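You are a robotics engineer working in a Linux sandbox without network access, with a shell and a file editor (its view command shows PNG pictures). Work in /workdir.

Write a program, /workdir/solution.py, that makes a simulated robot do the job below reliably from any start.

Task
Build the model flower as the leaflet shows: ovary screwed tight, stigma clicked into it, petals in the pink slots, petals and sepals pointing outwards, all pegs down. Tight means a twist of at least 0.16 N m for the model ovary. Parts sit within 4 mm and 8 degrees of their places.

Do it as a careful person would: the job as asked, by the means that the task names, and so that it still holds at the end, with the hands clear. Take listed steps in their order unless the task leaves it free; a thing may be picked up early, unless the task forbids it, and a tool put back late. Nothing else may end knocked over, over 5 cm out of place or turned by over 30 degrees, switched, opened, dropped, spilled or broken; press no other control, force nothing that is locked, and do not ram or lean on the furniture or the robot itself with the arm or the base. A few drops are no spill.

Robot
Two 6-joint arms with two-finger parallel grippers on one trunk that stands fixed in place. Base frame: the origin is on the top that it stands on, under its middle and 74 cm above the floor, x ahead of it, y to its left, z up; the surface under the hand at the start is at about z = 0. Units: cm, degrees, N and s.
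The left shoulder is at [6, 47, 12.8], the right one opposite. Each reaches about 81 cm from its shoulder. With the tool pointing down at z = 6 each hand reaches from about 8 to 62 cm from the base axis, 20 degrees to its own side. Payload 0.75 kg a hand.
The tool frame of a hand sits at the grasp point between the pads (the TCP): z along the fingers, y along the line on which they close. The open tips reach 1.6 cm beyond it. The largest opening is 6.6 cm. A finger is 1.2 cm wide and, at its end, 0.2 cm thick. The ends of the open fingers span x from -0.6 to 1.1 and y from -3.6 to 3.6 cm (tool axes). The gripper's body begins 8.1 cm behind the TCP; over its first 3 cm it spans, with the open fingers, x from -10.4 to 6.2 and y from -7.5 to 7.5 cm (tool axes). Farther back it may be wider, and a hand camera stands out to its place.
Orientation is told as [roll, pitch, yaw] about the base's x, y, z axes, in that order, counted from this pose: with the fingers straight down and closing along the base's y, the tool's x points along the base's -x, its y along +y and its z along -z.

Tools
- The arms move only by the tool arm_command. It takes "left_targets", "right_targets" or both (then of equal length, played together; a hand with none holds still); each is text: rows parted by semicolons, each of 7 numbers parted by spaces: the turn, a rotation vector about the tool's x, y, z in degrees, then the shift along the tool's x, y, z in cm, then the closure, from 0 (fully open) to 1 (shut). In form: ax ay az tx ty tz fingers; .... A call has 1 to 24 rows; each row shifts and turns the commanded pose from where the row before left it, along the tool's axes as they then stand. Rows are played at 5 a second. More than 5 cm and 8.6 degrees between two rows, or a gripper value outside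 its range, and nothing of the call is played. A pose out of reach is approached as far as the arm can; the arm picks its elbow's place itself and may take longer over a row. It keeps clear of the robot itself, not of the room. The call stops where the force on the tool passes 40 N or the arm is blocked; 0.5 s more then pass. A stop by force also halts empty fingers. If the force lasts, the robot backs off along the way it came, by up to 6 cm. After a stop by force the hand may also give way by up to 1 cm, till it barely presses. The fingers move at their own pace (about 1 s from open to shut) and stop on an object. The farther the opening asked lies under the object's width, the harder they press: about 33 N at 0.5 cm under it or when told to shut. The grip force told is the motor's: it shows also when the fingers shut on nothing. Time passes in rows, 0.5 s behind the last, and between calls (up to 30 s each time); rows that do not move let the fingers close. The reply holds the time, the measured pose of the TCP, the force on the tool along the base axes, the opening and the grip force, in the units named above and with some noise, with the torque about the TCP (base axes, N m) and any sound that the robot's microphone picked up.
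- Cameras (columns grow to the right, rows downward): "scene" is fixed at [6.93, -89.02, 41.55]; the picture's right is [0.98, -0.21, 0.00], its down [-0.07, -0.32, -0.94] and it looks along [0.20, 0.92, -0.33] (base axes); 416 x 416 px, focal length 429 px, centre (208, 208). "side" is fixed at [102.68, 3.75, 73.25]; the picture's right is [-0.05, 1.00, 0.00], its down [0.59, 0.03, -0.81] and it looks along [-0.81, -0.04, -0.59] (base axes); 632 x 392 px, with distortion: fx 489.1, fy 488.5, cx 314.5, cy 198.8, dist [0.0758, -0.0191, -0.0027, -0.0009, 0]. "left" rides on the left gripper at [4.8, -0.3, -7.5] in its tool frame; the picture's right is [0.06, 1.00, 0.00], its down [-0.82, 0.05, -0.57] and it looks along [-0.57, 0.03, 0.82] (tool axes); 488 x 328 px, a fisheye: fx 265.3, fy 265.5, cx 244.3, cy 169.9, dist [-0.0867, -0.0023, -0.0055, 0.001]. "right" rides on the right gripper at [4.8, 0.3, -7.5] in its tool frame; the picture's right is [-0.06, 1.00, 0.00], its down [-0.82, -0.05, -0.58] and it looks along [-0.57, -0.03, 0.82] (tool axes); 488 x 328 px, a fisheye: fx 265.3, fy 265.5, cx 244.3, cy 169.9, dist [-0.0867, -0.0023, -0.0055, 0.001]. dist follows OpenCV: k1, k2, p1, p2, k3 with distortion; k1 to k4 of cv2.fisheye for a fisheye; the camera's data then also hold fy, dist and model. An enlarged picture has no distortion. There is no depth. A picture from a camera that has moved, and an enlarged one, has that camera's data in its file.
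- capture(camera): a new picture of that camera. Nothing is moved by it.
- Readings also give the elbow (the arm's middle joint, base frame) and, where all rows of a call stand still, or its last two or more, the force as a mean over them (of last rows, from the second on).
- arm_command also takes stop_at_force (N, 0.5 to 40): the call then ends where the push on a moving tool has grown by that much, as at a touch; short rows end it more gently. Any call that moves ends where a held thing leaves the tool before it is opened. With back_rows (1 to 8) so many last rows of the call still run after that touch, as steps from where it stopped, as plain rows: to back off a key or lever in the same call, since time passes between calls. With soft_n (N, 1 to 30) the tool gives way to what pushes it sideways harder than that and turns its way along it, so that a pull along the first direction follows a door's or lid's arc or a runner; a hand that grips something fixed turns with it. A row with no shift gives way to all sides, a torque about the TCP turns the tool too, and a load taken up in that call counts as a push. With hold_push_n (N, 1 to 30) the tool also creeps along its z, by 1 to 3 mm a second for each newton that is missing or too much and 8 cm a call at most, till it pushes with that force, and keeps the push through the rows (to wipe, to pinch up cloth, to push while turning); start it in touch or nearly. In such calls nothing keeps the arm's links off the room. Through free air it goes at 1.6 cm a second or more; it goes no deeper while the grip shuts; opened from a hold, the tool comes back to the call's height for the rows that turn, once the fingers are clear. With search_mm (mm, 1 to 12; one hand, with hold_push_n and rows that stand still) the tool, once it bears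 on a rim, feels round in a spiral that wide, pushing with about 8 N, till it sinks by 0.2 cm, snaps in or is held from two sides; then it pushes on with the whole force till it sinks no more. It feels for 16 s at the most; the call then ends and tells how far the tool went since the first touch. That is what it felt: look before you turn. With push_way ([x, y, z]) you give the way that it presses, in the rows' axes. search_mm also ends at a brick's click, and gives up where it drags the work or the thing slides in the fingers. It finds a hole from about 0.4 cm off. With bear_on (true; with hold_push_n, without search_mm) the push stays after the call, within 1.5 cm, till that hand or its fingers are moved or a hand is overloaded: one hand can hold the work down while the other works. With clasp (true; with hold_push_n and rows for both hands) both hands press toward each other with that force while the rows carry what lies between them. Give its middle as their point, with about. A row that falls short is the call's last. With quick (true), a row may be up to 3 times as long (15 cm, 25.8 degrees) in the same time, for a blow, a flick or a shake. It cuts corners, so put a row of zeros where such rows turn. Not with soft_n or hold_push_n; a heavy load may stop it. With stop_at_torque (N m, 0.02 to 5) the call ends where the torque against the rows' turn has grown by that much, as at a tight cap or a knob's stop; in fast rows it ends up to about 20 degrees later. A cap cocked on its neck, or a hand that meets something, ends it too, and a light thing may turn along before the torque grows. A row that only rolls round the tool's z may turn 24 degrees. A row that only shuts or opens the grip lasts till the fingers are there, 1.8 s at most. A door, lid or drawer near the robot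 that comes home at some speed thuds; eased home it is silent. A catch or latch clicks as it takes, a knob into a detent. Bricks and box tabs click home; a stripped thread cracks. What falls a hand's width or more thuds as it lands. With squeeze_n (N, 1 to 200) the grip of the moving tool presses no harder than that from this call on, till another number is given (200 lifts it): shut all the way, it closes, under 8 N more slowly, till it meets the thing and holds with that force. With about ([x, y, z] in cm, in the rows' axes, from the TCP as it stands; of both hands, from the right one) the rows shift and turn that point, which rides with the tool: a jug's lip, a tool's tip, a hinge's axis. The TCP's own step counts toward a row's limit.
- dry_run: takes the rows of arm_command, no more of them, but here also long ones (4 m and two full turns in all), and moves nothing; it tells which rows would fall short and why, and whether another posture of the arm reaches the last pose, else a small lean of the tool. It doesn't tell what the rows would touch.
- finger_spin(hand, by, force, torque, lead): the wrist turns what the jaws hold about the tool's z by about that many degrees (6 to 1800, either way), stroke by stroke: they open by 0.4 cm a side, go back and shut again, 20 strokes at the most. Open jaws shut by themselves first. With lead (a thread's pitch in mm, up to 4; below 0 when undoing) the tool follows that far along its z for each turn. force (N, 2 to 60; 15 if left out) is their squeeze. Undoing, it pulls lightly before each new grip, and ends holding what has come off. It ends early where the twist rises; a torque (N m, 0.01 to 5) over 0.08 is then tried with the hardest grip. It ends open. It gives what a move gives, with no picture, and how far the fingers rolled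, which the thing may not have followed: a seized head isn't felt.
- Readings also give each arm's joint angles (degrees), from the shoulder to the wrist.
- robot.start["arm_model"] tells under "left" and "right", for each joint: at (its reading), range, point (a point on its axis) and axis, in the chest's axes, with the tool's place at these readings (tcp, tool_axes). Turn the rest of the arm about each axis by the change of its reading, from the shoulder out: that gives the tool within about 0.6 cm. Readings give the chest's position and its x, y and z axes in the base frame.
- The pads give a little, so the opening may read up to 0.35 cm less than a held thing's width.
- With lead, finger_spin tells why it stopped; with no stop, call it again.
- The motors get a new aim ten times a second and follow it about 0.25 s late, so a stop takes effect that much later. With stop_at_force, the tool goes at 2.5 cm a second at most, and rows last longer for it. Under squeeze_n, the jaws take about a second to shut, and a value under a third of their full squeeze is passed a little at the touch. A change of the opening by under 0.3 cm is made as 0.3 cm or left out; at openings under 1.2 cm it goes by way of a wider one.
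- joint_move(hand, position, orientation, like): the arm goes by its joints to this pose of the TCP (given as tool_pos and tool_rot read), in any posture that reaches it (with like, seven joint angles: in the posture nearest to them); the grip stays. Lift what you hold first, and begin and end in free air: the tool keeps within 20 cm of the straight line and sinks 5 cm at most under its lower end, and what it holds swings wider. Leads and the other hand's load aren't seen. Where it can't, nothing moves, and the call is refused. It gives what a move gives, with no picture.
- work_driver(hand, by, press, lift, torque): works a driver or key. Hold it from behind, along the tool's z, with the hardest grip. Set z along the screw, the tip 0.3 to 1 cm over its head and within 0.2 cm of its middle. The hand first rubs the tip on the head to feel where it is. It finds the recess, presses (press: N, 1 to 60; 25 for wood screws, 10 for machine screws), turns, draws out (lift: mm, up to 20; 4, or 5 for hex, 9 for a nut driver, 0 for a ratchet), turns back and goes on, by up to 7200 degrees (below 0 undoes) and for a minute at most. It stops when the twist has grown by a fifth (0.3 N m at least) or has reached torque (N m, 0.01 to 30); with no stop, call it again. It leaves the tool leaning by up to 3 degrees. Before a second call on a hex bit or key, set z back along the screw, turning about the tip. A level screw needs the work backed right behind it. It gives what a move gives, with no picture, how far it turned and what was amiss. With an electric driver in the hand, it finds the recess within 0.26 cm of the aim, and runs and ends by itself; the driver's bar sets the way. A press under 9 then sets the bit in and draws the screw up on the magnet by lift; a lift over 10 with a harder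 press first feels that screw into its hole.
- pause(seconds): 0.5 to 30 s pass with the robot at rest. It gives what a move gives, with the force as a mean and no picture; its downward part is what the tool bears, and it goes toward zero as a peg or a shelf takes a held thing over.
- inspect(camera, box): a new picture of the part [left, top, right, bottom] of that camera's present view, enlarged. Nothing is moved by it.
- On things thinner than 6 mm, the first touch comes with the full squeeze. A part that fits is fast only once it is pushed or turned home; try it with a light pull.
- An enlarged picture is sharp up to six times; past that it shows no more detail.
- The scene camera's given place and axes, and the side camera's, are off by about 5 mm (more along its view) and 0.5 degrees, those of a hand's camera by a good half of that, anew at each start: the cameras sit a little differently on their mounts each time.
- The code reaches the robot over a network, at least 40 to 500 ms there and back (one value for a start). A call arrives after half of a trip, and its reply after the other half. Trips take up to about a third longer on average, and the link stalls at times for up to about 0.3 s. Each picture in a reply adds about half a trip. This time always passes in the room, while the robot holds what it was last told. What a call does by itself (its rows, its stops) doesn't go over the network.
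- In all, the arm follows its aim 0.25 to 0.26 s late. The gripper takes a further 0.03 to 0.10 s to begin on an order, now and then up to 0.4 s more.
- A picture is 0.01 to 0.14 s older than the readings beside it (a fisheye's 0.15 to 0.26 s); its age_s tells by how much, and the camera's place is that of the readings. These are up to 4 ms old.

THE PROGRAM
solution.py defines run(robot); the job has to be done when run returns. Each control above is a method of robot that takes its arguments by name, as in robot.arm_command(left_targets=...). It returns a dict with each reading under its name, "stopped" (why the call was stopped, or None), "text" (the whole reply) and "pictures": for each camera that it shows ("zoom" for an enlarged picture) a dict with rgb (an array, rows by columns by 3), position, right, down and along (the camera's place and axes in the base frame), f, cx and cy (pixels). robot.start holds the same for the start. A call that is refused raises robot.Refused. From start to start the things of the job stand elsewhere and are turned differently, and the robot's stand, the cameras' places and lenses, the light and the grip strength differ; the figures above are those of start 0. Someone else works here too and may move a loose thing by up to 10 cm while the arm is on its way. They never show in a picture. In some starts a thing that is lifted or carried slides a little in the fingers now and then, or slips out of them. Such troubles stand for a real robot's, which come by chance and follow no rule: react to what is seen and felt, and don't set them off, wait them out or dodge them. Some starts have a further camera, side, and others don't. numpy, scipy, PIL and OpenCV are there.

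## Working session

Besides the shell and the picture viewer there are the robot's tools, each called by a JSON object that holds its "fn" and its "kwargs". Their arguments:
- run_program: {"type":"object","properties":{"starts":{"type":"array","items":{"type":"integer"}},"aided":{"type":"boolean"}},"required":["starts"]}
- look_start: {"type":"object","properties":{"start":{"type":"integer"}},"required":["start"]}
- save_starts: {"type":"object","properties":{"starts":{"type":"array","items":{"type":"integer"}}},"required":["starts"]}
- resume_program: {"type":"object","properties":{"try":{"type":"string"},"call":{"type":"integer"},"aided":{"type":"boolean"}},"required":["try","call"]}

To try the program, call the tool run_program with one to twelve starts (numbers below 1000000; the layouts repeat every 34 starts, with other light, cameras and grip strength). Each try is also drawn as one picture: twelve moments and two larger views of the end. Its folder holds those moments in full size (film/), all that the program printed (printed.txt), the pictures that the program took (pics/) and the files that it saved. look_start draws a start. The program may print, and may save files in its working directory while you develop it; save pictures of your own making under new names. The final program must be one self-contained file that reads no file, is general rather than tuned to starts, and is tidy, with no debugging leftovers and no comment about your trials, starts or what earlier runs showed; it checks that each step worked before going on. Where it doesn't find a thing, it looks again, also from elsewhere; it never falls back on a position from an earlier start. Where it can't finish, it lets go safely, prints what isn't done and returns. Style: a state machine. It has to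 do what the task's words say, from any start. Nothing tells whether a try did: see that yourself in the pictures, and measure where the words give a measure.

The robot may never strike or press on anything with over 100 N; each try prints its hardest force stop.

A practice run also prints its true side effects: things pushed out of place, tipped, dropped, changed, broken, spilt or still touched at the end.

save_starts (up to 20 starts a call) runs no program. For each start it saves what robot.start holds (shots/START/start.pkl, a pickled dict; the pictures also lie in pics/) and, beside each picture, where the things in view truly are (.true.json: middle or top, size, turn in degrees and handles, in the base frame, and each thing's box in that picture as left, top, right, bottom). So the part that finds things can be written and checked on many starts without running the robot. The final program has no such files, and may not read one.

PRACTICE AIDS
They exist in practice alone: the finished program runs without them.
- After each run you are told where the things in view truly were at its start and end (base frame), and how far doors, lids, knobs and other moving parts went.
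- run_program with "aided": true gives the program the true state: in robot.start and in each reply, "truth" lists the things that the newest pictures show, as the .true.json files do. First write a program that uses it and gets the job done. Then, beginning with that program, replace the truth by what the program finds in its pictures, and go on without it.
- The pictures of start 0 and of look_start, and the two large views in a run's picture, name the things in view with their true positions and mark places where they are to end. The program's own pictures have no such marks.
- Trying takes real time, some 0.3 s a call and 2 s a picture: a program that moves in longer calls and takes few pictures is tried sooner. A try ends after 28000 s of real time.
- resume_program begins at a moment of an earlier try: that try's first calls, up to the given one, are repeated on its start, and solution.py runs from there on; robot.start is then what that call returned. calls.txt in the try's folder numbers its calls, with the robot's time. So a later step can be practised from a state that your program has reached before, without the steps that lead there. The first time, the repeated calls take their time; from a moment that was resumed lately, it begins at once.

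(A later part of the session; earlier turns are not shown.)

```bash
cd /workdir && cat src/f_scene.py src/g_plan.py
```

```text
# ---------------------------------------------------------------- kinds of parts and ways to hold them

PAD = np.array([0.35, 0, 1.2])
SLACK, RELEASE = 0.55, 0.35  # room between each finger and a part on the way to it, and on letting go
GRAZE = 0.25  # the tips may come this much nearer to what lies under them than to other things


class Grasp:
    """The tool's pose in a part's axes, and the width of the part between the fingers."""

    def __init__(self, tool, width, cost=0.0):
        self.tool, self.width, self.cost = tool, width, cost
        self.wide = min(6.6, width + 3.2)

    def fits(self, cloud):
        """Whether the fingers can shut without meeting another piece of the part."""
        x, y, z = apply(inv(self.tool), cloud).T
        x0, x1, inner, outer = (np.interp(z, FINGER[:, 0], column) for column in FINGER.T[1:])
        beside = np.abs(y) - self.width / 2
        return not ((z < TIP[2] + 0.1) & (x > x0 - 0.1) & (x < x1 + 0.1)
                    & (beside > inner + 0.08) & (beside < outer + SLACK + 0.1)).any()


class Kind:
    """One kind of part.

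    holds: rows of azimuths, leans toward the camera's side, point of contact, width and cost of its grasps.
    rests: directions of the part that point up when it lies still, the handiest first.
    depth: how far it sinks into its seat. squeeze: the hardest grip that it gets, in N.
    Round parts are the same at any turn about their axis.
    """

    def __init__(self, name, shape, tints, grain, seats, depth, holds, rests, squeeze=200, is_round=False):
        self.name, self.shape, self.seats, self.depth, self.is_round = name, shape, seats, depth, is_round
        self.rests, self.squeeze = unit(rests), squeeze
        self.looks = Looks([shape], tints, [EZ, *rests], range(0, 360, 15), grain)
        self.cloud, self.coarse = shape.cloud(0.25), shape.cloud(0.9)
        self.foot = shape.vertices[:, 2].min() * EZ
        self.spins = [turn([0, 0, angle]) for angle in (range(0, 360, 15) if is_round else [0])]
        grasps = [Grasp(pose(rot_z(around) @ rot_y(-lean) @ FINGERS_DOWN, contact) @ shift(-PAD), width,
                        cost + min(1, (lean / 70) ** 2))
                  for arounds, leans, contact, width, cost in holds for around in arounds for lean in leans]
        self.grasps = [grasp for grasp in grasps if grasp.fits(self.cloud)]

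    def tidy(self, T):
        """Turns a round part about its axis so that its x axis points up, or ahead if it stands."""
        return frame(T[:3, 2], EZ if abs(T[2, 2]) < 0.9 else EX, T[:3, 3]) if self.is_round else T

    def apart(self, A, B):
        """Distance and angle between two poses of a part."""
        distance = np.linalg.norm(apply(A, self.shape.centre) - apply(B, self.shape.centre))
        return np.array([distance, angle_between(A[:3, 2], B[:3, 2]) if self.is_round else gap(A, B)[1]])

    def sits(self, T, seat):
        """Whether a part at this pose is in that seat. The ovary stands higher until it is screwed down."""
        distance, angle = self.apart(T, seat)
        return distance < (0.7 if self.name == "ovary" else 0.42) and angle < 7.5


LEANS = range(-50, 61, 10)
UNDER = range(120, 241, 20)
KINDS = {kind.name: kind for kind in [
    Kind("ovary", OVARY, ["lime"], 0.35, [np.eye(4)], 1.3,
         [([0], [*LEANS, 75, 90, 105, 120, 135, 180, -75, -90, -105, -120, -135], (0, 0, 1.3), 3.6, 0)],
         [EZ, EX, -EZ], is_round=True),
    Kind("sepal", SEPAL, ["leaf"], 0.35, SEPAL_SEATS, 1.35,
         [([0, 180], LEANS, (-0.1, 0, 1.05), 1.4, 0), ([90, 270], LEANS, (0, 0, 1.35), 1.6, 0.5),
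          ([0, 180], [-90, -75, 75, 90, *UNDER], (-0.1, 0, 0.6), 1.4, 0), ([90, 270], UNDER, (0, 0, -0.85), 1.0, 0)],
         [(-0.336, 0, 0.942), (0.247, 0.969, 0), (0.247, -0.969, 0), EX, (-0.207, 0, -0.978),
          (0.169, 0.932, 0.32), (0.169, -0.932, 0.32)]),
    Kind("petal", PETAL, ["pink"], 0.55, PETAL_SEATS, 1.35,
         [([0, 180], LEANS, (-0.2, 0, 1.05), 1.4, 0), ([90, 270], LEANS, (0, 0, 1.85), 1.6, 2.5),
          ([0, 180], [-90, -75, 75, 90, *UNDER], (-0.2, 0, 0.6), 1.4, 0), ([90, 270], UNDER, (0, 0, -0.85), 1.0, 0)],
         [(-0.509, 0, 0.861), (0.426, 0.905, 0), (0.426, -0.905, 0), (0.231, 0, -0.973),
          (-0.488, 0.318, 0.813), (-0.488, -0.318, 0.813), (-0.3, 0, 0.95)], squeeze=16),
    Kind("stigma", STIGMA, ["orange", "lime"], 0.3, [shift([0, 0, 4.3])], 1.15,
         [([0], [*LEANS, 75, 90, 105, -75, -90, -105], (0, 0, 4.35), 1.82, 0)], [(0.999, 0, -0.04)], is_round=True),
    Kind("stamen", STAMEN, ["yellow", "cream"], 0.3, STAMEN_SEATS, 1.35,
         [([0], [*LEANS, 75, 90, 105, -75, -90, -105], (0, 0, 6.65), 1.3, 0)], [(0.999, 0, -0.03)], is_round=True)]}
BOARD_LOOKS = Looks([BOARD], ["wood"], [EZ], range(-24, 25, 3), 0.8, level=True)


class Part:
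    """A part and its pose: in the room while it is loose, in the disc's axes once it is fitted."""

    def __init__(self, kind, T):
        self.kind, self.pose, self.failures, self.moves = kind, T, [], 0

    def bad_luck(self, hold):
        """Cost of trying a hold that is like those that have failed on this part."""
        return sum(0.3 + 3 * (failed.arm is hold.arm) * math.exp(-(gap(failed.grasp.tool, hold.grasp.tool)[1] / 15) ** 2)
                   for failed in self.failures)

    @property
    def centre(self):
        return apply(self.pose, self.kind.shape.centre)


# ---------------------------------------------------------------- the scene and the room for the hand

class HandCloud:
    """Points on the hand; pads is the room that each of them wants round it."""

    def __init__(self, near, far, body):
        parts = []
        for side in (1, -1):
            finger = Shape([([[(x1, side * yi, z), (x0, side * yi, z), (x0, side * yo, z), (x1, side * yo, z)]
                              for z, x0, x1, yi, yo in FINGER], "dark")])
            fine, coarse = finger.cloud(near), finger.cloud(far)
            parts.append((np.vstack([fine[fine[:, 2] > -1], coarse[coarse[:, 2] <= -1]]), side, 0))
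        for x0, x1, y, z0, z1 in HAND_BOXES:
            parts.append((Shape([(box_rings(x0, x1, -y, y, z0, z1), "dark")]).cloud(body), 0, 0.25 * body))
        self.points = np.vstack([points for points, _, _ in parts])
        self.sides = np.concatenate([np.full(len(points), side) for points, side, _ in parts])
        self.pads = np.concatenate([pad + 0.035 * (TIP[2] - points[:, 2]) for points, _, pad in parts])

    def at(self, opening):
        return self.points + np.outer(self.sides * opening / 2, EY)


FINE_HAND, COARSE_HAND = HandCloud(0.35, 0.8, 2.4), HandCloud(1.0, 2.0, 3.6)
LEAFLET_MIDDLE, LEAFLET_HALF = turn([0, 29, 0]) @ shift([1.0, 0, 15]), (1.0, 22.5, 15.5)


class Scene:
    """What is known of the things on the table."""

    def __init__(self, arms):
        self.arms, self.stand, self.leaflet = arms, None, None
        self.boards, self.loose, self.fitted = [], [], []

    def free_seats(self, kind):
        taken = [part.pose[:3, 3] for part in self.fitted if part.kind is kind]
        return [seat for seat in kind.seats if all(np.linalg.norm(seat[:3, 3] - p) > 1 for p in taken)]

    def missing(self, kind):
        return len(kind.seats) - sum(part.kind is kind for part in self.loose + self.fitted)

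    def fitted_one(self, name):
        return next((part for part in self.fitted if part.kind.name == name), None)

    def adopt(self, kind, T):
        """Notes a part that was found at this pose, as fitted if that is one of the free seats."""
        seat = next((seat for seat in self.free_seats(kind) if kind.sits(T, self.stand @ seat)), None)
        if seat is None:
            self.loose.append(Part(kind, self.settled(kind, T)))
        else:
            self.fitted.append(Part(kind, seat))

    def flower(self, without=None):
        """The fitted parts as posed shapes in the disc's axes."""
        return [(part.kind.shape, part.pose) for part in self.fitted if part is not without]

    def things(self, without=None):
        """The posed shapes that may hide something."""
        return [*((shape, self.stand) for shape in (DISC, MARKS, FOOT)), *((BOARD, T) for T in self.boards),
                *((shape, self.stand @ T) for shape, T in self.flower(without)),
                *((part.kind.shape, part.pose) for part in self.loose if part is not without)]

    def top(self):
        """The height of the flower as it is now."""
        return DISC_LEVEL + max([1.3, *(apply(T, shape.vertices)[:, 2].max() for shape, T in self.flower())])

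    def solids(self, points):
        """Distance from the table, the boards, the leaflet, the stand and the robot's bases; below 0 inside."""
        found = points[:, 2]
        boxes = [(T, (11.5, 13, BOARD_LEVEL)) for T in (T @ shift(-BOARD_LEVEL * EZ) for T in self.boards)]
        if self.leaflet is not None:
            boxes.append((self.leaflet @ LEAFLET_MIDDLE, LEAFLET_HALF))
        for T, half in boxes:
            beyond = np.abs(apply(inv(T), points)) - half
            found = np.minimum(found, np.linalg.norm(np.maximum(beyond, 0), axis=1) + np.minimum(beyond.max(1), 0))
        drums = [(np.zeros(2), 5.6, -9, 99)]
        for arm in self.arms:
            drums += [(arm.chain.shoulder[:2], 10.7, -9, 9.0), (arm.chain.shoulder[:2], 6.5, -9, 32)]
        if self.stand is not None:
            drums += [(self.stand[:2, 3], 7.1, DISC_LEVEL - 2, DISC_LEVEL), (self.stand[:2, 3], 7.5, -9, 2.2),
                      (self.stand[:2, 3], 1.2, -9, DISC_LEVEL)]
        for (x, y), radius, low, high in drums:
            aside = np.hypot(points[:, 0] - x, points[:, 1] - y) - radius
            above = np.abs(points[:, 2] - (low + high) / 2) - (high - low) / 2
            distance = np.hypot(np.maximum(aside, 0), np.maximum(above, 0)) + np.minimum(np.maximum(aside, above), 0)
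            found = np.minimum(found, distance)
        return found

    def settled(self, kind, T):
        """A measured pose, moved up or down onto what the part rests on."""
        for board in self.boards:
            x, y, z = apply(inv(board), T[:3, 3])
            if abs(x) < 10.8 and abs(y) < 12.3 and abs(z) < 0.7 and T[2, 2] > 0.97:
                return kind.tidy(shift(-z * EZ) @ T)
        return kind.tidy(shift(np.clip(-self.solids(apply(T, kind.cloud)).min(), 0, 0.7) * EZ) @ T)


class Room:
    """The free room in a scene, leaving one part out."""

    def __init__(self, scene, without=None):
        self.scene = scene
        clouds = [apply(part.pose, part.kind.cloud) for part in scene.loose if part is not without]
        clouds += [apply(scene.stand @ part.pose, part.kind.cloud) for part in scene.fitted if part is not without]
        self.tree = cKDTree(np.vstack([[(0, 0, -9)], *clouds]), balanced_tree=False)

    def parts(self, points, limit=2.5):
        return np.minimum(self.tree.query(points, distance_upper_bound=limit)[0], limit)

    def around(self, points, limit=2.5):
        return np.minimum(self.parts(points, limit), self.scene.solids(points))

    def for_hand(self, *stages):
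        """The least room round the hand at some stages, each a pose of the tool and an opening."""
        points = np.vstack([apply(tool, FINE_HAND.at(opening)) for tool, opening in stages])
        room = np.minimum(self.parts(points), self.scene.solids(points + GRAZE * EZ))
        return (room.reshape(len(stages), -1) - FINE_HAND.pads).min()

    def along(self, arm, path, load):
        """How much more room there is along a path of joint angles than is wanted; less is wanted at its ends."""
        steps = np.vstack([np.linspace(a, b, int(np.abs(b - a)[:3].max() / 2 + np.abs(b - a).max() / 12) + 2)
                           for a, b in zip(path, path[1:])])
        body = np.vstack([COARSE_HAND.at(arm.opening), load])
        points = np.array([apply(arm.chain.forward(q), body) for q in steps])
        from_ends = np.minimum(*(np.linalg.norm(points - points[k], axis=2) for k in (0, -1)))
        room = self.around(points.reshape(-1, 3), 3.5).reshape(from_ends.shape)
        other = next(other for other in self.scene.arms if other is not arm)
        _, wrist, tool = other.chain.links(other.joints)
        for point, radius in ((wrist, 5), (apply(tool, [-2, 0, -10]), 9), (tool[:3, 3], 4)):
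            room = np.minimum(room, np.linalg.norm(points - point, axis=2) - radius)
        wanted = np.minimum(3.0, 0.8 * np.minimum(room[0], room[-1]) + 0.2 * from_ends)
        return (room - wanted).min()

    def route(self, arm, goal, load=np.zeros((0, 3))):
        """Joint angles that lead to the goal, over the things in the way."""
        options = []
        for level in (0, 12, 17, 22, 26, 30, 35):
            ends = [raised(arm, q, load, level) for q in (arm.joints, goal)]
            path = [q for q in ends if q is not None] + [goal]
            options.append((self.along(arm, [arm.joints, *path], load), path))
            if options[-1][0] >= 0:
                break
        return max(options, key=lambda option: option[0])[1]


def raised(arm, q, load, level):
    """Joint angles that lift the hand and its load to this level, or None if they are above it."""
    T = arm.chain.forward(q)
    rise = level - apply(T, np.vstack([COARSE_HAND.points, load]))[:, 2].min()
    return within_reach(arm, shift(rise * EZ) @ T) if rise > 1 else None


def within_reach(arm, T):
    """Joint angles for this pose, with the hand leaning out as far as it takes to get there."""
    outward = unit((T[:3, 3] - arm.chain.shoulder) * [1, 1, 0])
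    for lean in (0, 6, 12, 20, 30, 45):
        q = arm.solve(pose(rot(lean * np.cross(outward, EZ)) @ T[:3, :3], T[:3, 3]))
        if q is not None:
            return q
    return None


# ---------------------------------------------------------------- planning

NEVER, RELAY = 1e3, 4.0
STANDOFF = shift([0, 0, -5.0])
HAND_CORNERS = np.array([box_rings(x0, x1, -y, y, z0, z1) for x0, x1, y, z0, z1 in HAND_BOXES]).reshape(-1, 3)


class Move:
    """A pose of a hand's tool, the grasp that goes with it, and what it costs."""

    def __init__(self, cost=NEVER, arm=None, grasp=None, tool=None):
        self.cost, self.arm, self.grasp, self.tool = cost, arm, grasp, tool

    def plus(self, cost):
        return Move(self.cost + cost, self.arm, self.grasp, self.tool)


def by_cost(option):
    return option.cost


def strain(arm, T):
    """Cost of holding the tool at a pose, by its slant and by the arm's posture."""
    if T[2, 2] > -0.42 or abs(T[2, 1]) > 0.8 or (HAND_CORNERS @ T[2, :3]).min() + T[2, 3] < 0.9:
        return NEVER
    q = arm.solve(T)
    if q is None:
        return NEVER
    return ((angle_between(T[:3, 2], -EZ) / 55) ** 2 + (max(0, 44 - q[2]) / 16) ** 2 + (max(0, 32 - q[4]) / 14) ** 2
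            + (max(0, q[2] - 148) / 10) ** 2 + (max(0, abs(q[3]) - 50) / 50) ** 2
            + (max(0, abs(q[5]) - 150) / 30) ** 2)


def tightness(room):
    """Cost of working with this much room."""
    return NEVER if room < 0.1 else 3 * (max(0, 0.7 - room) / 0.6) ** 2


def moves_at(kind, T, holds):
    """The moves that take these holds on a part at this pose, the easiest first and obstacles aside."""
    spins = kind.spins if abs(T[2, 2]) > 0.9 else kind.spins[::12]
    moves = [Move(hold.cost, hold.arm, hold.grasp, T @ spin @ hold.grasp.tool) for hold in holds for spin in spins]
    moves = [move.plus(strain(move.arm, move.tool)) for move in moves]
    return sorted((move for move in moves if move.cost < NEVER), key=by_cost)


def cheapest(moves, hindrance):
    """The best of some sorted moves; their hindrance is slow to reckon and is left out where it can't matter."""
    best = Move()
    for move in moves[:30]:
        if move.cost >= best.cost - 0.1:
            break
        best = min(best, move.plus(hindrance(move)), key=by_cost)
    return best


def plan_reach(room, moves):
    """The best of some moves that take a part from the table or lay it there."""
    def hindrance(move):
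        tool, grasp = move.tool, move.grasp
        if move.arm.solve(tool @ STANDOFF) is None or move.arm.solve(shift(3 * EZ) @ tool) is None:
            return NEVER
        return tightness(room.for_hand((tool, grasp.width + 2 * SLACK), (shift(1.5 * EZ) @ tool, grasp.width),
                                       (tool @ STANDOFF, grasp.wide)))

    return cheapest(moves, hindrance)


def blindness(kind, move, stand):
    """Cost of aiming with little of the disc in view, past the fingers and the part that they hold."""
    grasp, mount = move.grasp, move.arm.mount
    body = np.vstack([apply(inv(grasp.tool), kind.cloud), FINE_HAND.at(grasp.width)])
    marks = apply(inv(shift(2 * EZ) @ move.tool @ mount) @ stand, MARKS.vertices[::3])
    clear = cKDTree(unit(apply(inv(mount), body)), balanced_tree=False).query(unit(marks))[0] > 0.06
    share = np.mean(clear & (np.abs(marks[:, :2]).max(1) < 0.7 * marks[:, 2]))
    return NEVER if share < 0.04 else max(0, 0.15 / share - 0.7)


def plan_seat(room, kind, seat, arm, grasp):
    """The best move that puts a part into a seat with this hand and grasp."""
    place, camera = room.scene.stand @ seat, grasp.tool @ arm.mount
    sight = apply(inv(camera), kind.foot)
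    if angle_between(grasp.tool[:3, 2], -EZ) > 62 or abs(sight[1]) > 0.62 * sight[2]:
        return Move()
    end_on = max(0, 16 - angle_between(camera[:3, 3] - kind.foot, EZ)) / 6

    def hindrance(move):
        hover = shift((kind.depth + 1.2) * EZ) @ move.tool
        if arm.solve(hover) is None or within_reach(arm, shift(7 * EZ) @ move.tool) is None:
            return NEVER
        ray = np.linspace(place[:3, 3], apply(hover, arm.mount[:3, 3]), 24)[2:]
        stages = (move.tool, grasp.width + RELEASE), (move.tool, grasp.width), (shift(1.5 * EZ) @ move.tool, grasp.width)
        return (1.5 * (room.parts(ray).min() < 0.45) + blindness(kind, move, room.scene.stand)
                + tightness(room.for_hand(*stages)))

    return cheapest(moves_at(kind, place, [Move(end_on ** 2, arm, grasp)]), hindrance)


def plan_stroke(arms, centre):
    """An arm and its joint angles, 3 degrees apart, along a long clockwise turn round a point, with the least lean."""
    for lean, arm in itertools.product((0, 10, 16, 22, 28, 34), arms):
        runs = [[]]
        for yaw in range(720, 0, -3):
            q = arm.solve(pose(rot_z(yaw) @ rot_y(-lean) @ FINGERS_DOWN, centre) @ shift(-PAD[2] * EZ))
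            if q is None or runs[-1] and np.abs(q - runs[-1][-1]).max() > 20:
                runs.append([])
            if q is not None:
                runs[-1].append(q)
        path = max(runs, key=len)[1:-1]
        if len(path) > 28:
            return arm, path
    raise Stopped("out of reach")


def lying(kind, R, place=(0, 0, 0)):
    """The pose of a part that lies on the table at this place, turned in this way."""
    cloud = kind.cloud @ R.T
    return kind.tidy(pose(R, place - cloud.mean(0) * [1, 1, 0] - cloud[:, 2].min() * EZ))


def on_bare_table(kind, T, grasp):
    """Cost of a grasp on a part that lies at this pose with nothing near it."""
    costs = [NEVER]
    for tool in (T @ spin @ grasp.tool for spin in kind.spins[::12]):
        if tool[2, 2] < -0.55 and abs(tool[2, 1]) < 0.5:
            heights = apply(tool, FINE_HAND.at(grasp.width + 2 * SLACK))[:, 2] + GRAZE
            costs.append((angle_between(tool[:3, 2], -EZ) / 55) ** 2 + tightness((heights - FINE_HAND.pads).min()))
    return min(costs)


def free_places(room, radius):
    """Free places on the table, well apart from each other; roomy ones and those between the arms come first."""
    places = grid(np.arange(8, 47, 2.0), np.arange(-32, 33, 2.0), [0.0]).reshape(-1, 3)
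    ring = np.array([r * heading(angle) + 3 * EZ for r in (radius / 2, radius) for angle in range(0, 360, 30)])
    places = places[room.around((places[:, None] + ring).reshape(-1, 3), 3).reshape(len(places), -1).min(1) > 2.4]
    chosen = []
    for place in places[np.argsort(0.3 * np.abs(places[:, 1]) - room.around(places + 11 * EZ, 9))]:
        if all(np.linalg.norm(place - other) > 6.5 for other in chosen):
            chosen.append(place)
    return chosen[:10]


class Plan:
    """Which part to take by which move, and where to: into a seat, or to a spot on the table."""

    def __init__(self, cost=NEVER, part=None, pick=None, seat=None, spot=None):
        self.cost, self.part, self.pick, self.seat, self.spot = cost, part, pick, seat, spot
        self.place = None  # the part's pose in its seat, with the turn that suits the hand


class Planner:
    """Chooses the next thing to do with the loose parts of one kind."""

    def __init__(self, scene, kind):
        self.scene, self.kind, self.room = scene, kind, Room(scene)
        self.seats, self.known = scene.free_seats(kind), {}
        self.holds = [Move(grasp.cost, arm, grasp) for arm in scene.arms for grasp in kind.grasps]

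    def seat_costs(self, hold):
        key = hold.arm, hold.grasp
            self.known[key] = [plan_seat(self.room, self.kind, seat, *key).cost for seat in self.seats]

    def picks(self, part):
        """The ways to take a part, the best first."""
        room = Room(self.scene, part)
        lifts = np.vstack([apply(shift(rise * EZ) @ part.pose, self.kind.coarse) for rise in (1, 2, 3.5)])
        burden = 3 * (room.parts(lifts).min() < 0.25)
        found = [plan_reach(room, moves_at(self.kind, part.pose, [hold.plus(burden + part.bad_luck(hold))]))
                 for hold in self.holds]
        return sorted((move for move in found if move.cost < NEVER), key=by_cost)

    def choose(self):
        """Pairs the parts with the seats and starts with a hard seat, as the room round the seats shrinks."""
        picks = {part: self.picks(part) for part in self.scene.loose if part.kind is self.kind}
        plans = [[min((Plan(pick.cost + self.seat_costs(pick)[k], part, pick, seat) for pick in options),
                      key=by_cost, default=Plan()) for k, seat in enumerate(self.seats)]
                 for part, options in picks.items()]
        pairs = [plans[i][k] for i, k in zip(*linear_sum_assignment([[min(p.cost, 9) for p in row] for row in plans]))]
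        easy = [plan for plan in pairs if plan.cost < 7]
        if easy:
            return max(easy, key=lambda plan: plan.cost - 1.3 * plan.pick.cost)
        prospects = self.prospects()
        best = min(pairs + [self.relay(part, options[:16], prospects) for part, options in picks.items()], key=by_cost)
        return best if best.cost < NEVER else None

    def prospects(self):
        """For each rest of a part, the holds that can take it from there, at the cost of all that then remains."""
        kind, holds = self.kind, self.holds
        rests = [lying(kind, R) for R in Looks.turns(kind.rests[:5], [0])]
        ease = np.array([[on_bare_table(kind, T, hold.grasp) for hold in holds] for T in rests])
        remaining = seating = np.array([min(self.seat_costs(hold)) for hold in holds])
        for _ in range(3):
            from_rest = (ease + remaining + [hold.cost for hold in holds]).min(1, keepdims=True)
            remaining = np.minimum(seating, RELAY + (ease + from_rest).min(0))
        return [sorted((hold.plus(later) for hold, now, later in zip(holds, row, remaining) if now + later < NEVER),
                       key=by_cost)[:14] for row in ease]

    def relay(self, part, picks, prospects):
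        """The best way to lay a part down so that it is nearer to being fitted."""
        kind, room = self.kind, Room(self.scene, part)
        places, options = free_places(room, kind.shape.radius), []
        for up, onward in zip(kind.rests, prospects):
            holds = [pick for pick in picks if on_bare_table(kind, lying(kind, Looks.turns([up], [0])[0]), pick.grasp) < NEVER]
            for R in Looks.turns([up], [0] if kind.is_round and abs(up[2]) > 0.9 else range(0, 360, 30)):
                for spot in (lying(kind, R, place) for place in places):
                    lay = moves_at(kind, spot, holds[:6])
                    take = moves_at(kind, spot, onward) if lay else []
                    if take:
                        options.append((lay[0].cost + take[0].cost, spot, lay, take))
        best = Plan()
        for least, spot, lay, take in sorted(options, key=lambda option: option[0])[:60]:
            if RELAY + least >= best.cost - 0.3:
                break
            move = plan_reach(room, lay)
            if move.cost < NEVER:
                pick = next(pick for pick in picks if (pick.arm, pick.grasp) == (move.arm, move.grasp))
                best = min(best, Plan(RELAY + move.cost + plan_reach(room, take).cost, part, pick, spot=spot), key=by_cost)
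        return best

    def anywhere(self, hold):
        """The easiest move that lays down a part that is held in this way."""
        kind, moves = self.kind, []
        for place in free_places(self.room, kind.shape.radius):
            for R in Looks.turns(kind.rests[:5], range(0, 360, 45)):
                moves += moves_at(kind, lying(kind, R, place), [hold])[:2]
        return plan_reach(self.room, sorted(moves, key=by_cost))
```

```bash
cd /workdir && cat src/a_geom.py src/e_arm.py; cat src/b_shapes.py src/c_parts.py
```

```text
import collections
import itertools
import math

import cv2
import numpy as np
from scipy.optimize import least_squares, linear_sum_assignment
from scipy.spatial import cKDTree
from scipy.spatial.transform import Rotation

HANDS = ("left", "right")
EX, EY, EZ = np.eye(3)
FINGERS_DOWN = np.diag([-1.0, 1.0, -1.0])


# ---------------------------------------------------------------- geometry

def unit(v):
    v = np.asarray(v, float)
    return v / (np.linalg.norm(v, axis=-1, keepdims=True) + 1e-12)


def rot(vec):
    """Rotation matrix of a rotation vector in degrees."""
    return cv2.Rodrigues(np.radians(np.asarray(vec, float)))[0]


def rotvec(R):
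    return Rotation.from_matrix(R).as_rotvec(degrees=True)


def pose(R=np.eye(3), p=(0, 0, 0)):
    T = np.eye(4)
    T[:3, :3], T[:3, 3] = R, p
    return T


def shift(p):
    return pose(p=p)


def turn(vec):
    return pose(rot(vec))


def inv(T):
    return pose(T[:3, :3].T, -T[:3, :3].T @ T[:3, 3])


def apply(T, pts):
    return np.asarray(pts, float) @ T[:3, :3].T + T[:3, 3]


def twist(v):
    """Pose of six numbers: a shift in cm, then a rotation vector in degrees."""
    return pose(rot(v[3:6]), v[:3])


def untwist(T):
    return np.concatenate([T[:3, 3], rotvec(T[:3, :3])])


def gap(A, B):
    """Distance and angle between two poses."""
    cos = (np.trace(A[:3, :3].T @ B[:3, :3]) - 1) / 2
    return np.linalg.norm(A[:3, 3] - B[:3, 3]), math.degrees(math.acos(min(1, max(-1, cos))))


def grid(*axes):
    return np.stack(np.meshgrid(*axes, indexing="ij"), -1)


def blend(A, B, t):
    return pose(A[:3, :3] @ rot(t * rotvec(A[:3, :3].T @ B[:3, :3])), (1 - t) * A[:3, 3] + t * B[:3, 3])


def angle_between(a, b):
    return math.degrees(math.acos(min(1, max(-1, float(unit(a) @ unit(b))))))


def frame(z, x, p=(0, 0, 0)):
    """Pose with this z axis and with its x axis as near to x as can be."""
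    z = unit(z)
    x = unit(np.asarray(x, float) - z * (z @ x))
    return pose(np.column_stack([x, np.cross(z, x), z]), p)


def heading(deg):
    return np.array([math.cos(math.radians(deg)), math.sin(math.radians(deg)), 0.0])


def azimuth(v):
    return math.degrees(math.atan2(v[1], v[0]))


def rot_y(deg):
    c, s = math.cos(math.radians(deg)), math.sin(math.radians(deg))
    return np.array([[c, 0, s], [0, 1, 0], [-s, 0, c]])


def rot_z(deg):
    c, s = math.cos(math.radians(deg)), math.sin(math.radians(deg))
    return np.array([[c, -s, 0], [s, c, 0], [0, 0, 1]])


# ---------------------------------------------------------------- kinematics

class Chain:
    """Closed-form kinematics of one arm; joints: waist, shoulder, elbow, roll, pitch, spin."""

    def __init__(self, hand, start):
        model = start["arm_model"][hand]
        points = np.array(model["point"]) + start["chest position"]
        self.sign = 1 if hand == "right" else -1
        self.shoulder = points[1]
        self.upper = np.linalg.norm(points[3] - points[1])
        self.fore = np.linalg.norm(points[5] - points[3])
        self.tool = np.linalg.norm(np.array(model["tcp"]) - model["point"][5])
        rise = (points[3] - points[1]) @ rot_z(self.sign * model["at"][0])
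        self.kink = math.degrees(math.atan2(rise[0], rise[2])) - model["at"][1]
        self.limits = np.delete(np.array(model["range"]), 2, axis=0)

    def links(self, q):
        """Elbow, wrist and the tool's pose."""
        waist = rot_z(self.sign * q[0])
        elbow = self.shoulder + self.upper * (waist @ rot_y(q[1] + self.kink))[:, 2]
        fore = waist @ rot_y(q[1] + q[2])
        wrist = elbow + self.fore * fore[:, 2]
        R = fore @ rot_z(self.sign * q[3]) @ rot_y(q[4]) @ rot_z(self.sign * q[5])
        return elbow, wrist, pose(R, wrist + self.tool * R[:, 2])

    def forward(self, q):
        return self.links(q)[2]

    def inverse(self, T):
        """Joint angles with the elbow up, or None where the arm is too short."""
        d = T[:3, 3] - self.tool * T[:3, 2] - self.shoulder
        length = np.linalg.norm(d)
        cos = (length ** 2 - self.upper ** 2 - self.fore ** 2) / (2 * self.upper * self.fore)
        if abs(cos) >= 1:
            return None
        bend = math.acos(cos)
        lean = math.acos(d[2] / length) - math.atan2(self.fore * math.sin(bend), self.upper + self.fore * cos)
        waist, shoulder, elbow = azimuth(d), math.degrees(lean) - self.kink, math.degrees(bend) + self.kink
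        W = (rot_z(waist) @ rot_y(shoulder + elbow)).T @ T[:3, :3]
        pitch = math.degrees(math.acos(min(1, max(-1, W[2, 2]))))
        roll = math.degrees(math.atan2(W[1, 2], W[0, 2]))
        spin = math.degrees(math.atan2(W[2, 1], -W[2, 0]))
        return np.array([self.sign * waist, shoulder, elbow, self.sign * roll, pitch, self.sign * spin])


# ---------------------------------------------------------------- the arms

MOUNTS = {"left": twist([4.755, -0.285, -7.52, -28.08, -26.445, 83.65]),
          "right": twist([4.755, 0.285, -7.52, -26.865, -28.53, 90.22])}


class Stopped(Exception):
    """A move ended before its last row."""


class Arm:
    """One arm, moved by its joints. Poses and angles are the true ones, as far as the calibration knows them."""

    JITTER = np.array([0.09, 0.2, 0.28, 0.13, 0.25, 0.12])  # degrees by which a joint's small move may miss
    STIFFNESS = np.array([3.3, 3.3, 3.6, 1.2, 1.2, 1.0])  # N m a degree

    def __init__(self, robot, hand):
        self.robot, self.hand = robot, hand
        self.side = 1 if hand == "left" else -1
        self.chain = Chain(hand, robot.start)
        self.lens, self.mount, self.cast = robot.start["pictures"][hand], MOUNTS[hand], np.zeros(2)
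        self.offsets = np.zeros(6)
        self.lags = {way: np.zeros(6) for way in (-1, 0, 1)}
        self.closure, self.sure, self.heard = 0.0, False, ""
        self.note(robot.start)
        self.aim = self.read
        self.cast = self.view(straightened(self.lens)).mat_cast()

    # What the arm reads

    def note(self, reply):
        turned = Rotation.from_euler("xyz", reply[self.hand + "_tool_rot"], degrees=True).as_matrix()
        self.read = self.chain.inverse(pose(turned @ FINGERS_DOWN, reply[self.hand + "_tool_pos"]))
        angles = np.delete(reply[self.hand + "_joint angles"], 2)
        if self.read is None or np.abs(self.read - angles).max() > 2:
            self.read = angles
        self.opening, self.reply = reply[self.hand + "_gripper_width"], reply
        self.heard += str(reply.get("heard") or "")

    @property
    def joints(self):
        return self.read + self.offsets

    @property
    def tool(self):
        return self.chain.forward(self.joints)

    @property
    def torque(self):
        """The twist about the tool's z that the wrist puts out, its own friction included."""
        return -float(self.tool[:3, 2] @ self.reply[self.hand + "_torque"])

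    def solve(self, T):
        """Joint angles for this pose of the tool, or None where they would be near a limit or a dead point."""
        q = self.chain.inverse(T)
        if q is None:
            return None
        read, (low, high) = q - self.offsets, self.chain.limits.T
        easy = 26 < q[2] < 165 and read[2] > 22 and abs(q[3]) < 115 and min(q[4], read[4]) > 14
        return q if easy and (read > low + 3).all() and (read < high - 3).all() else None

    # Pictures

    def view(self, picture):
        return View(picture, self.tool @ self.mount, self.cast, fingers_at(self.tool, self.opening))

    def look(self):
        return self.view(straightened(self.robot.capture(camera=self.hand)["pictures"][self.hand]))

    def zoom(self, points, pad=1.0):
        """An enlarged view that holds these points and a pad of some centimetres round them."""
        local = apply(inv(self.tool @ self.mount), points)
        local[:, 2] = np.maximum(local[:, 2], 1.0)
        px = cv2.fisheye.projectPoints(local[:, None], np.zeros(3), np.zeros(3), lens_matrix(self.lens),
                                       np.array(self.lens["dist"]))[0][:, 0]
        pad = pad * self.lens["f"] / np.linalg.norm(local, axis=1).min()
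        rows, columns = self.lens["rgb"].shape[:2]
        frame_low, frame_high = np.array([(columns - rows) / 2 - 20, 0]), np.array([(columns + rows) / 2 + 20, rows])
        low = np.clip(px.min(0) - pad, frame_low, frame_high - 80)
        high = np.clip(px.max(0) + pad, low + 80, frame_high)
        box = [int(v) for v in (*low, *high)]
        return self.view(self.robot.inspect(camera=self.hand, box=box)["pictures"]["zoom"])

    # Moves

    def aim_for(self, q, ways):
        """The aim at which joints that move in these ways (-1, 0, 1) come to rest at q, against weight and friction."""
        elbow, wrist, _ = self.chain.links(q)
        sag = 0.02 * sum(np.linalg.norm((p - self.chain.shoulder)[:2]) for p in (elbow, wrist))
        friction = np.array([0.28, 0.3 + 0.35 * sag, 0.45, 0.15, 0.15, 0.25])
        learnt = np.array([self.lags[way][k] for k, way in enumerate(ways)])
        return q - self.offsets - np.array([0, sag, 0.5, 0, 0, 0]) + ways * friction - learnt

    def learn(self, q, ways):
        for k, (way, miss) in enumerate(zip(ways, np.clip(self.joints - q, -0.8, 0.8))):
            if way:
                self.lags[way][k] += 0.35 * miss
                self.lags[-way][k] += 0.1 * miss
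        self.lags = {way: np.clip(lag, -1.2, 1.2) for way, lag in self.lags.items()}
        self.lags[0] = (self.lags[1] + self.lags[-1]) / 2

    def play(self, aims, **options):
        """Sends joint aims as rows; an aim that is too far for one row takes several."""
        longest, fine = np.array([4.4, 7.6]) * (3 if options.get("quick") else 1), [self.aim]
        for aim in aims:
            count = int((gap(self.chain.forward(fine[-1]), self.chain.forward(aim)) / longest).max()) + 1
            fine += [*np.linspace(fine[-1], aim, count + 1)[1:]]
        for k in range(0, len(fine) - 1, 24):
            poses = [self.chain.forward(q) for q in fine[k:k + 25]]
            moves = [untwist(inv(a) @ b) for a, b in zip(poses, poses[1:])]
            rows = ";".join(" ".join(f"{v:.5f}" for v in (*move[3:], *move[:3], self.closure)) for move in moves)
            self.note(self.robot.arm_command(**{self.hand + "_targets": rows}, **options))
            self.aim = fine[k + len(moves)]
            if self.reply["stopped"] or "out of reach" in self.reply["text"]:
                self.lose_aim()
                raise Stopped(self.reply["stopped"] or "out of reach")

    def lose_aim(self):
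        self.aim, self.sure = self.aim_for(self.joints, np.zeros(6, int)), False

    def regain_aim(self):
        """Makes the commanded pose known again; the hand must be in free air."""
        if not self.sure:
            self.lose_aim()
            T = self.chain.forward(self.aim)
            angles = Rotation.from_matrix(T[:3, :3] @ FINGERS_DOWN).as_euler("xyz", degrees=True)
            self.note(self.robot.joint_move(hand=self.hand, position=T[:3, 3].tolist(), orientation=angles.tolist(),
                                            like=np.insert(self.aim, 2, 0).tolist()))
            self.sure = True

    def follow(self, path, pace=9.0, free=True, settle=2, **options):
        """Goes through these joint angles at up to pace cm a row, starting and ending gently."""
        corners = [self.joints, *path]
        fine = np.vstack([np.linspace(a, b, 12, endpoint=False) for a, b in zip(corners, corners[1:])] + [path[-1]])
        poses = [self.chain.forward(q) for q in fine]
        moves = np.array([gap(a, b) for a, b in zip(poses, poses[1:])]) / [1, 2]
        effort = np.cumsum([0, *np.maximum(moves.max(1), np.abs(np.diff(fine, axis=0)).max(1) / 2.2) / pace + 1e-6])
        for count in itertools.count(1):
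            steps = np.minimum(1, np.minimum(np.arange(count) + 1, count - np.arange(count) - 0.4) / 2.2)
            if steps.sum() >= effort[-1]:
                break
        marks = np.cumsum(steps) * effort[-1] / steps.sum()
        ways, last, aims = np.zeros(6, int), self.joints, []
        for q in np.column_stack([np.interp(marks, effort, column) for column in fine.T]):
            moved = np.abs(q - last) > 0.12
            ways, last = np.where(moved, np.sign(q - last), ways).astype(int), np.where(moved, q, last)
            aims.append(self.aim_for(q, ways))
        self.play(aims + aims[-1:] * settle, quick=pace > 3.5, **options)
        if free:
            self.learn(path[-1], ways)

    def line(self, T, pace=3.0, free=True):
        """Moves the tool straight to this pose."""
        path = [self.chain.inverse(blend(self.tool, T, t)) for t in np.linspace(0, 1, 5)[1:]]
        if any(q is None for q in path):
            raise Stopped("out of reach")
        self.follow(path, pace, free)

    def trim(self, T, point, bounds, tries=6):
        """Nudges the fewest joints until a point of the tool is where it would be at T.

        bounds holds the errors that may remain: sideways and upward in cm, and in degrees.
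        """
        weights = 1 / np.repeat(bounds, (2, 1, 3))
        for attempt in range(tries + 1):
            q = self.joints
            error = self.miss(q, T, point) * weights
            if max(np.linalg.norm(error[:2]), abs(error[2]), np.linalg.norm(error[3:])) < 1:
                return True
            if attempt == tries:
                return False
            J = np.column_stack([error - self.miss(q + 0.01 * e, T, point) * weights for e in np.eye(6)]) / 0.01
            options = []
            for chosen in list(itertools.product((0, 1), repeat=6))[1:]:
                A = J * chosen
                change = np.linalg.lstsq(A, error, rcond=1e-6)[0] * chosen
                options.append((((error - A @ change) ** 2).sum() + ((A * self.JITTER) ** 2).sum(), change))
            change = min(options, key=lambda option: option[0])[1]
            change *= min(1, 5 / np.abs(change).max())
            ways = np.sign(change).astype(int)
            aim = self.aim_for(q + change, ways)
            count = int(np.abs(change).max() / 2) + 1
            self.play([self.aim + (aim - self.aim) * (k + 1) / count for k in range(count)])
            self.learn(q + change, ways)

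    def lower(self, distance, pace=0.5):
        """Moves the hand down by so many cm, or up, by turning the shoulder alone."""
        ways = np.eye(6, dtype=int)[1] * (1 if distance > 0 else -1)
        degrees = math.degrees(abs(distance) / np.linalg.norm((self.tool[:3, 3] - self.chain.shoulder)[:2]))
        aim = self.aim.copy()
        aim[1] = self.aim_for(self.joints + degrees * ways, ways)[1]
        self.play([*np.linspace(self.aim, aim, int(abs(aim[1] - self.aim[1]) / pace) + 2)[1:], aim])

    def push(self, newtons):
        """Bears down by that much more, by shifting each joint's aim as far as the joint would give way."""
        rises = [self.chain.forward(self.joints + 0.01 * e)[2, 3] - self.tool[2, 3] for e in np.eye(6)]
        self.play([self.aim - newtons * np.array(rises) / 100 / math.radians(0.01) / self.STIFFNESS] * 2)

    def relax(self):
        """Stops bearing on whatever the hand touches."""
        self.play([*np.linspace(self.aim, self.aim_for(self.joints, np.zeros(6, int)), 4)[1:]], quick=True)

    def miss(self, q, T, point):
        here = self.chain.forward(q)
        return np.concatenate([apply(T, point) - apply(here, point), rotvec(T[:3, :3] @ here[:3, :3].T)])

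    def set_opening(self, opening):
        """The fingers go to this opening with the next move."""
        self.closure = float(np.clip(1 - opening / 6.6, 0, 1))

    def grip(self, opening, **options):
        self.set_opening(opening)
        self.play([self.aim], **options)


def calibrate(arms, sightings):
    """Sets the arms' joint offsets and camera mounts from sightings of the disc.

    A sighting holds an arm, its readings, and the disc's pose in its camera's axes.
    Gives the disc's pose and the misfit of the sightings, which is about 1 if they agree.
    """
    spreads = np.array([1.2, 0.5, 0.5, 3.5, 3.5, 3.5, 0.25, 0.25, 0.25, 0.3, 0.3, 0.3])
    arm, read, seen = sightings[0]
    first = arm.chain.forward(read + arm.offsets) @ arm.mount @ seen

    def disc(x):
        return pose(rot_z(azimuth(first[:3, 0]) + x[2]), [first[0, 3] + x[0], first[1, 3] + x[1], DISC_LEVEL])

    def residuals(x):
        errors = dict(zip(arms, x[3:].reshape(-1, 12)))
        found = [error / spreads for error in errors.values()]
        for arm, read, seen in sightings:
            T = arm.chain.forward(read + errors[arm][:6]) @ MOUNTS[arm.hand] @ twist(errors[arm][6:]) @ seen
            found.append(untwist(inv(disc(x)) @ nearest_spoke(T, disc(x))) / np.repeat((0.05, 0.2), 3))
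        return np.concatenate(found)

    result = least_squares(residuals, np.zeros(3 + 12 * len(arms)))
    for arm, error in zip(arms, result.x[3:].reshape(-1, 12)):
        arm.offsets, arm.mount = error[:6], MOUNTS[arm.hand] @ twist(error[6:])
    return disc(result.x), math.sqrt(2 * result.cost / (6 * len(sightings)))


def nearest_spoke(T, like):
    """The disc looks the same every fifth of a turn; this is the one of its poses that is nearest to another."""
    return min((T @ spoke for spoke in SPOKES), key=lambda option: gap(option, like)[1])


# ---------------------------------------------------------------- shapes

class Shape:
    """Triangle mesh made of lofts; a loft is a stack of rings with one tint."""

    def __init__(self, lofts):
        self.lofts = [(np.asarray(rings, float), tint) for rings, tint in lofts]
        vertices, faces, self.tints, owner = [], [], [], []
        for index, (rings, tint) in enumerate(self.lofts):
            count, n = rings.shape[:2]
            base, new = len(vertices), []
            for i, j in itertools.product(range(count - 1), range(n)):
                a, b = base + i * n + j, base + i * n + (j + 1) % n
                new += [(a, b, b + n), (a, b + n, a + n)]
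            last = base + (count - 1) * n
            for j in range(n):
                new += [(base + count * n, base + (j + 1) % n, base + j),
                        (base + count * n + 1, last + j, last + (j + 1) % n)]
            vertices += [*rings.reshape(-1, 3), rings[0].mean(0), rings[-1].mean(0)]
            if np.linalg.det(np.array(vertices)[new]).sum() < 0:
                new = [face[::-1] for face in new]
            faces += new
            owner += [index] * len(new)
            self.tints.append(tint)
        self.vertices, self.faces = np.array(vertices), np.array(faces)
        sides = {}
        for index, face in enumerate(faces):
            for k in range(3):
                sides.setdefault(tuple(sorted((face[k], face[k - 1]))), []).append((index, face[k - 2]))
        self.edges = np.array(list(sides))
        self.edge_faces, self.edge_apex = np.array(list(sides.values())).transpose(2, 0, 1)
        self.face_loft = np.array(owner)
        self.edge_loft = self.face_loft[self.edge_faces[:, 0]]
        a, b, c = self.vertices[self.faces].transpose(1, 0, 2)
        self.normals = unit(np.cross(b - a, c - a))
        self.offsets = (self.normals * a).sum(1)
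        self.crease = (self.normals[self.edge_faces[:, 0]] * self.normals[self.edge_faces[:, 1]]).sum(1) < 0.5
        self.areas = np.linalg.norm(np.cross(b - a, c - a), axis=1) / 2
        self.centre = (self.vertices.min(0) + self.vertices.max(0)) / 2
        self.radius = np.linalg.norm(self.vertices - self.centre, axis=1).max()

    def squashed(self, axis, share):
        """This shape with only a share of its thickness along an axis."""
        return Shape([(rings - (1 - share) * rings @ np.outer(axis, axis), tint) for rings, tint in self.lofts])

    def facing(self, eye):
        return self.normals @ eye > self.offsets

    def surface(self, count, tint=None):
        """Points spread over the surface, or over its part of one tint, and the face of each."""
        steps = np.arange(count) + 0.5
        ends = np.cumsum(self.areas * (tint is None or np.array(self.tints)[self.face_loft] == tint))
        face = np.searchsorted(ends, steps * ends[-1] / count)
        s, t = np.sqrt(steps * 0.7548777 % 1)[:, None], (steps * 0.5698403 % 1)[:, None]
        a, b, c = self.vertices[self.faces[face]].transpose(1, 0, 2)
        return (1 - s) * a + s * (1 - t) * b + s * t * c, face

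    def cloud(self, spacing):
        """Points on the surface and along the sharp edges, about this far apart."""
        pts = [self.surface(int(3 * self.areas.sum() / spacing ** 2))[0]]
        for a, b in self.vertices[self.edges[self.crease]]:
            pts.insert(0, np.linspace(a, b, int(2 * np.linalg.norm(b - a) / spacing) + 2))
        pts = np.vstack(pts)
        return pts[np.unique(np.round(pts / spacing), axis=0, return_index=True)[1]]


def square_rings(levels):
    """Rings of (z, half length, half width)."""
    return [[(x, y, z), (-x, y, z), (-x, -y, z), (x, -y, z)] for z, x, y in levels]


def box_rings(x0, x1, y0, y1, z0, z1):
    return [[(x1, y1, z), (x0, y1, z), (x0, y0, z), (x1, y0, z)] for z in (z0, z1)]


def round_rings(levels, sides=20):
    """Rings of (z, radius)."""
    return [[r * heading(360 * k / sides) + z * EZ for k in range(sides)] for z, r in levels]


def blade_rings(stations, thickness):
    """Cross sections of a cupped blade from stations of (x, z, half width, rise of the rim)."""
    stations = np.asarray(stations, float)
    along = unit(np.gradient(stations[:, :2], axis=0))
    across = np.array([-1, -0.55, 0, 0.55, 1])
    rings = []
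    for (x, z, width, rise), (dx, dz) in zip(stations, along):
        normal = np.array([-dz, 0, dx])
        middle = np.array([x, 0, z]) + np.outer(across * width, EY) + np.outer(rise * across ** 2, normal)
        rings.append([*(middle + normal * thickness / 2), *(middle - normal * thickness / 2)[::-1]])
    return rings


# ---------------------------------------------------------------- the things of the job

BLOCK = square_rings([(0, 0.8, 0.7), (1.8, 0.8, 0.7), (2.0, 0.6, 0.5)])
PEG = square_rings([(-1.35, 0.38, 0.23), (-1.18, 0.5, 0.35), (0.1, 0.5, 0.35)])
SEPAL_BLADE = blade_rings([
    (0.6, 0.35, 0.63, 0.06), (1.2, 0.36, 1.06, 0.19), (1.9, 0.39, 1.38, 0.32), (2.6, 0.44, 1.54, 0.40),
    (3.3, 0.49, 1.51, 0.38), (4.0, 0.55, 1.30, 0.28), (4.7, 0.62, 0.93, 0.14), (5.3, 0.68, 0.53, 0.04),
    (5.86, 0.74, 0.13, 0)], 0.3)
PETAL_BLADE = blade_rings([
    (0.6, 1.05, 0.61, 0), (1.5, 1.23, 1.42, 0.07), (2.5, 1.53, 2.09, 0.19), (3.5, 1.91, 2.64, 0.32),
    (4.5, 2.35, 3.02, 0.41), (5.4, 2.75, 3.14, 0.43), (6.3, 3.12, 2.90, 0.36), (7.0, 3.35, 2.32, 0.23),
    (7.6, 3.5, 1.39, 0.09), (8.0, 3.56, 0.72, 0.01), (8.48, 3.59, 0.04, 0)], 0.3)
SEPAL = Shape([(BLOCK, "leaf"), (PEG, "leaf"), (SEPAL_BLADE, "leaf")])
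PETAL = Shape([(BLOCK, "pink"), (PEG, "pink"), (PETAL_BLADE, "pink")])
OVARY = Shape([(round_rings([(0, 1.8), (2.1, 1.8), (2.89, 1.31), (2.9, 0.86), (4.3, 0.86)]), "lime")])
STIGMA = Shape([
    (round_rings([(-1.15, 0.17), (-1.03, 0.255), (0, 0.255), (0, 0.75), (0.05, 0.75), (0.88, 0.43), (3.5, 0.43)], 14),
     "lime"),
    (round_rings([(3.48, 0.54), (3.76, 0.91), (4.69, 0.91), (4.97, 0.66)], 14), "orange")])
STAMEN = Shape([
    (round_rings([(-1.35, 0.15), (-1.2, 0.25), (0, 0.25), (0, 0.51), (0.39, 0.51), (0.96, 0.3), (5.42, 0.3)], 14),
     "cream"),
    (round_rings([(5.4, 0.43), (5.61, 0.65), (7.13, 0.65), (7.38, 0.42)], 14), "yellow")])

DISC_LEVEL = 11.2
BOARD_LEVEL = 1.8
SPOKES = [turn([0, 0, 72 * k]) for k in range(5)]
STAMEN_SEATS = [spoke @ shift([3.35, 0, 0]) for spoke in SPOKES]
SEPAL_SEATS = [spoke @ shift([5.7, 0, 0]) for spoke in SPOKES]
PETAL_SEATS = [spoke @ turn([0, 0, 36]) @ shift([5.075, 0, 0]) for spoke in SPOKES]
MARKS = Shape([(apply(seat, round_rings([(0, 0.7), (0.004, 0.7)], 14)), "yellow") for seat in STAMEN_SEATS]
              + [(apply(seat, square_rings([(0, 0.97, 0.817), (0.004, 0.97, 0.817)])), "pink")
                 for seat in PETAL_SEATS])
DISC = Shape([(round_rings([(-2, 7.1), (0, 7.1)], 48), "green")])
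FOOT = Shape([(round_rings([(-DISC_LEVEL, 7.5), (-9, 7.5), (-9, 1.2), (-2, 1.2)], 24), "green")])
BOARD = Shape([(square_rings([(-BOARD_LEVEL, 11.5, 13), (0, 11.5, 13)]), "wood")])

# Cross sections of a finger in the tool's axes: z, least x, most x, inner y and outer y, from half the opening.
FINGER = np.array([(-8.1, -2.5, 2.9, 0.8, 2.6), (-7.0, -2.5, 2.9, 0.8, 2.6), (-5.6, -2.66, 2.9, 0.79, 2.6),
                   (-4.2, -2.36, 1.97, 0.61, 2.64), (-1.5, -1.33, 1.42, 0.31, 1.51), (1.6, -0.15, 0.85, 0, 0.13)])
FINGERS = {side: Shape([([[(x1, side * yi, z), (x0, side * yi, z), (x0, side * yo, z), (x1, side * yo, z)]
                          for z, x0, x1, yi, yo in FINGER[1:]], "dark")]) for side in (1, -1)}
TIP = np.array([0.35, 0, 1.6])
# Boxes round the rail, the camera, the housing and the wrist: least x, most x, half y, least z, most z.
HAND_BOXES = np.array([(-2.8, 2.9, 7.5, -11.2, -8.1), (2.5, 6.4, 1.5, -11, -7.0), (-11.5, -2.5, 3.7, -15.5, -8.1),
                       (-3.8, 3.8, 4.0, -25, -11)])


def fingers_at(tool, opening):
    return [(shape, tool @ shift([0, side * opening / 2, 0])) for side, shape in FINGERS.items()]
```

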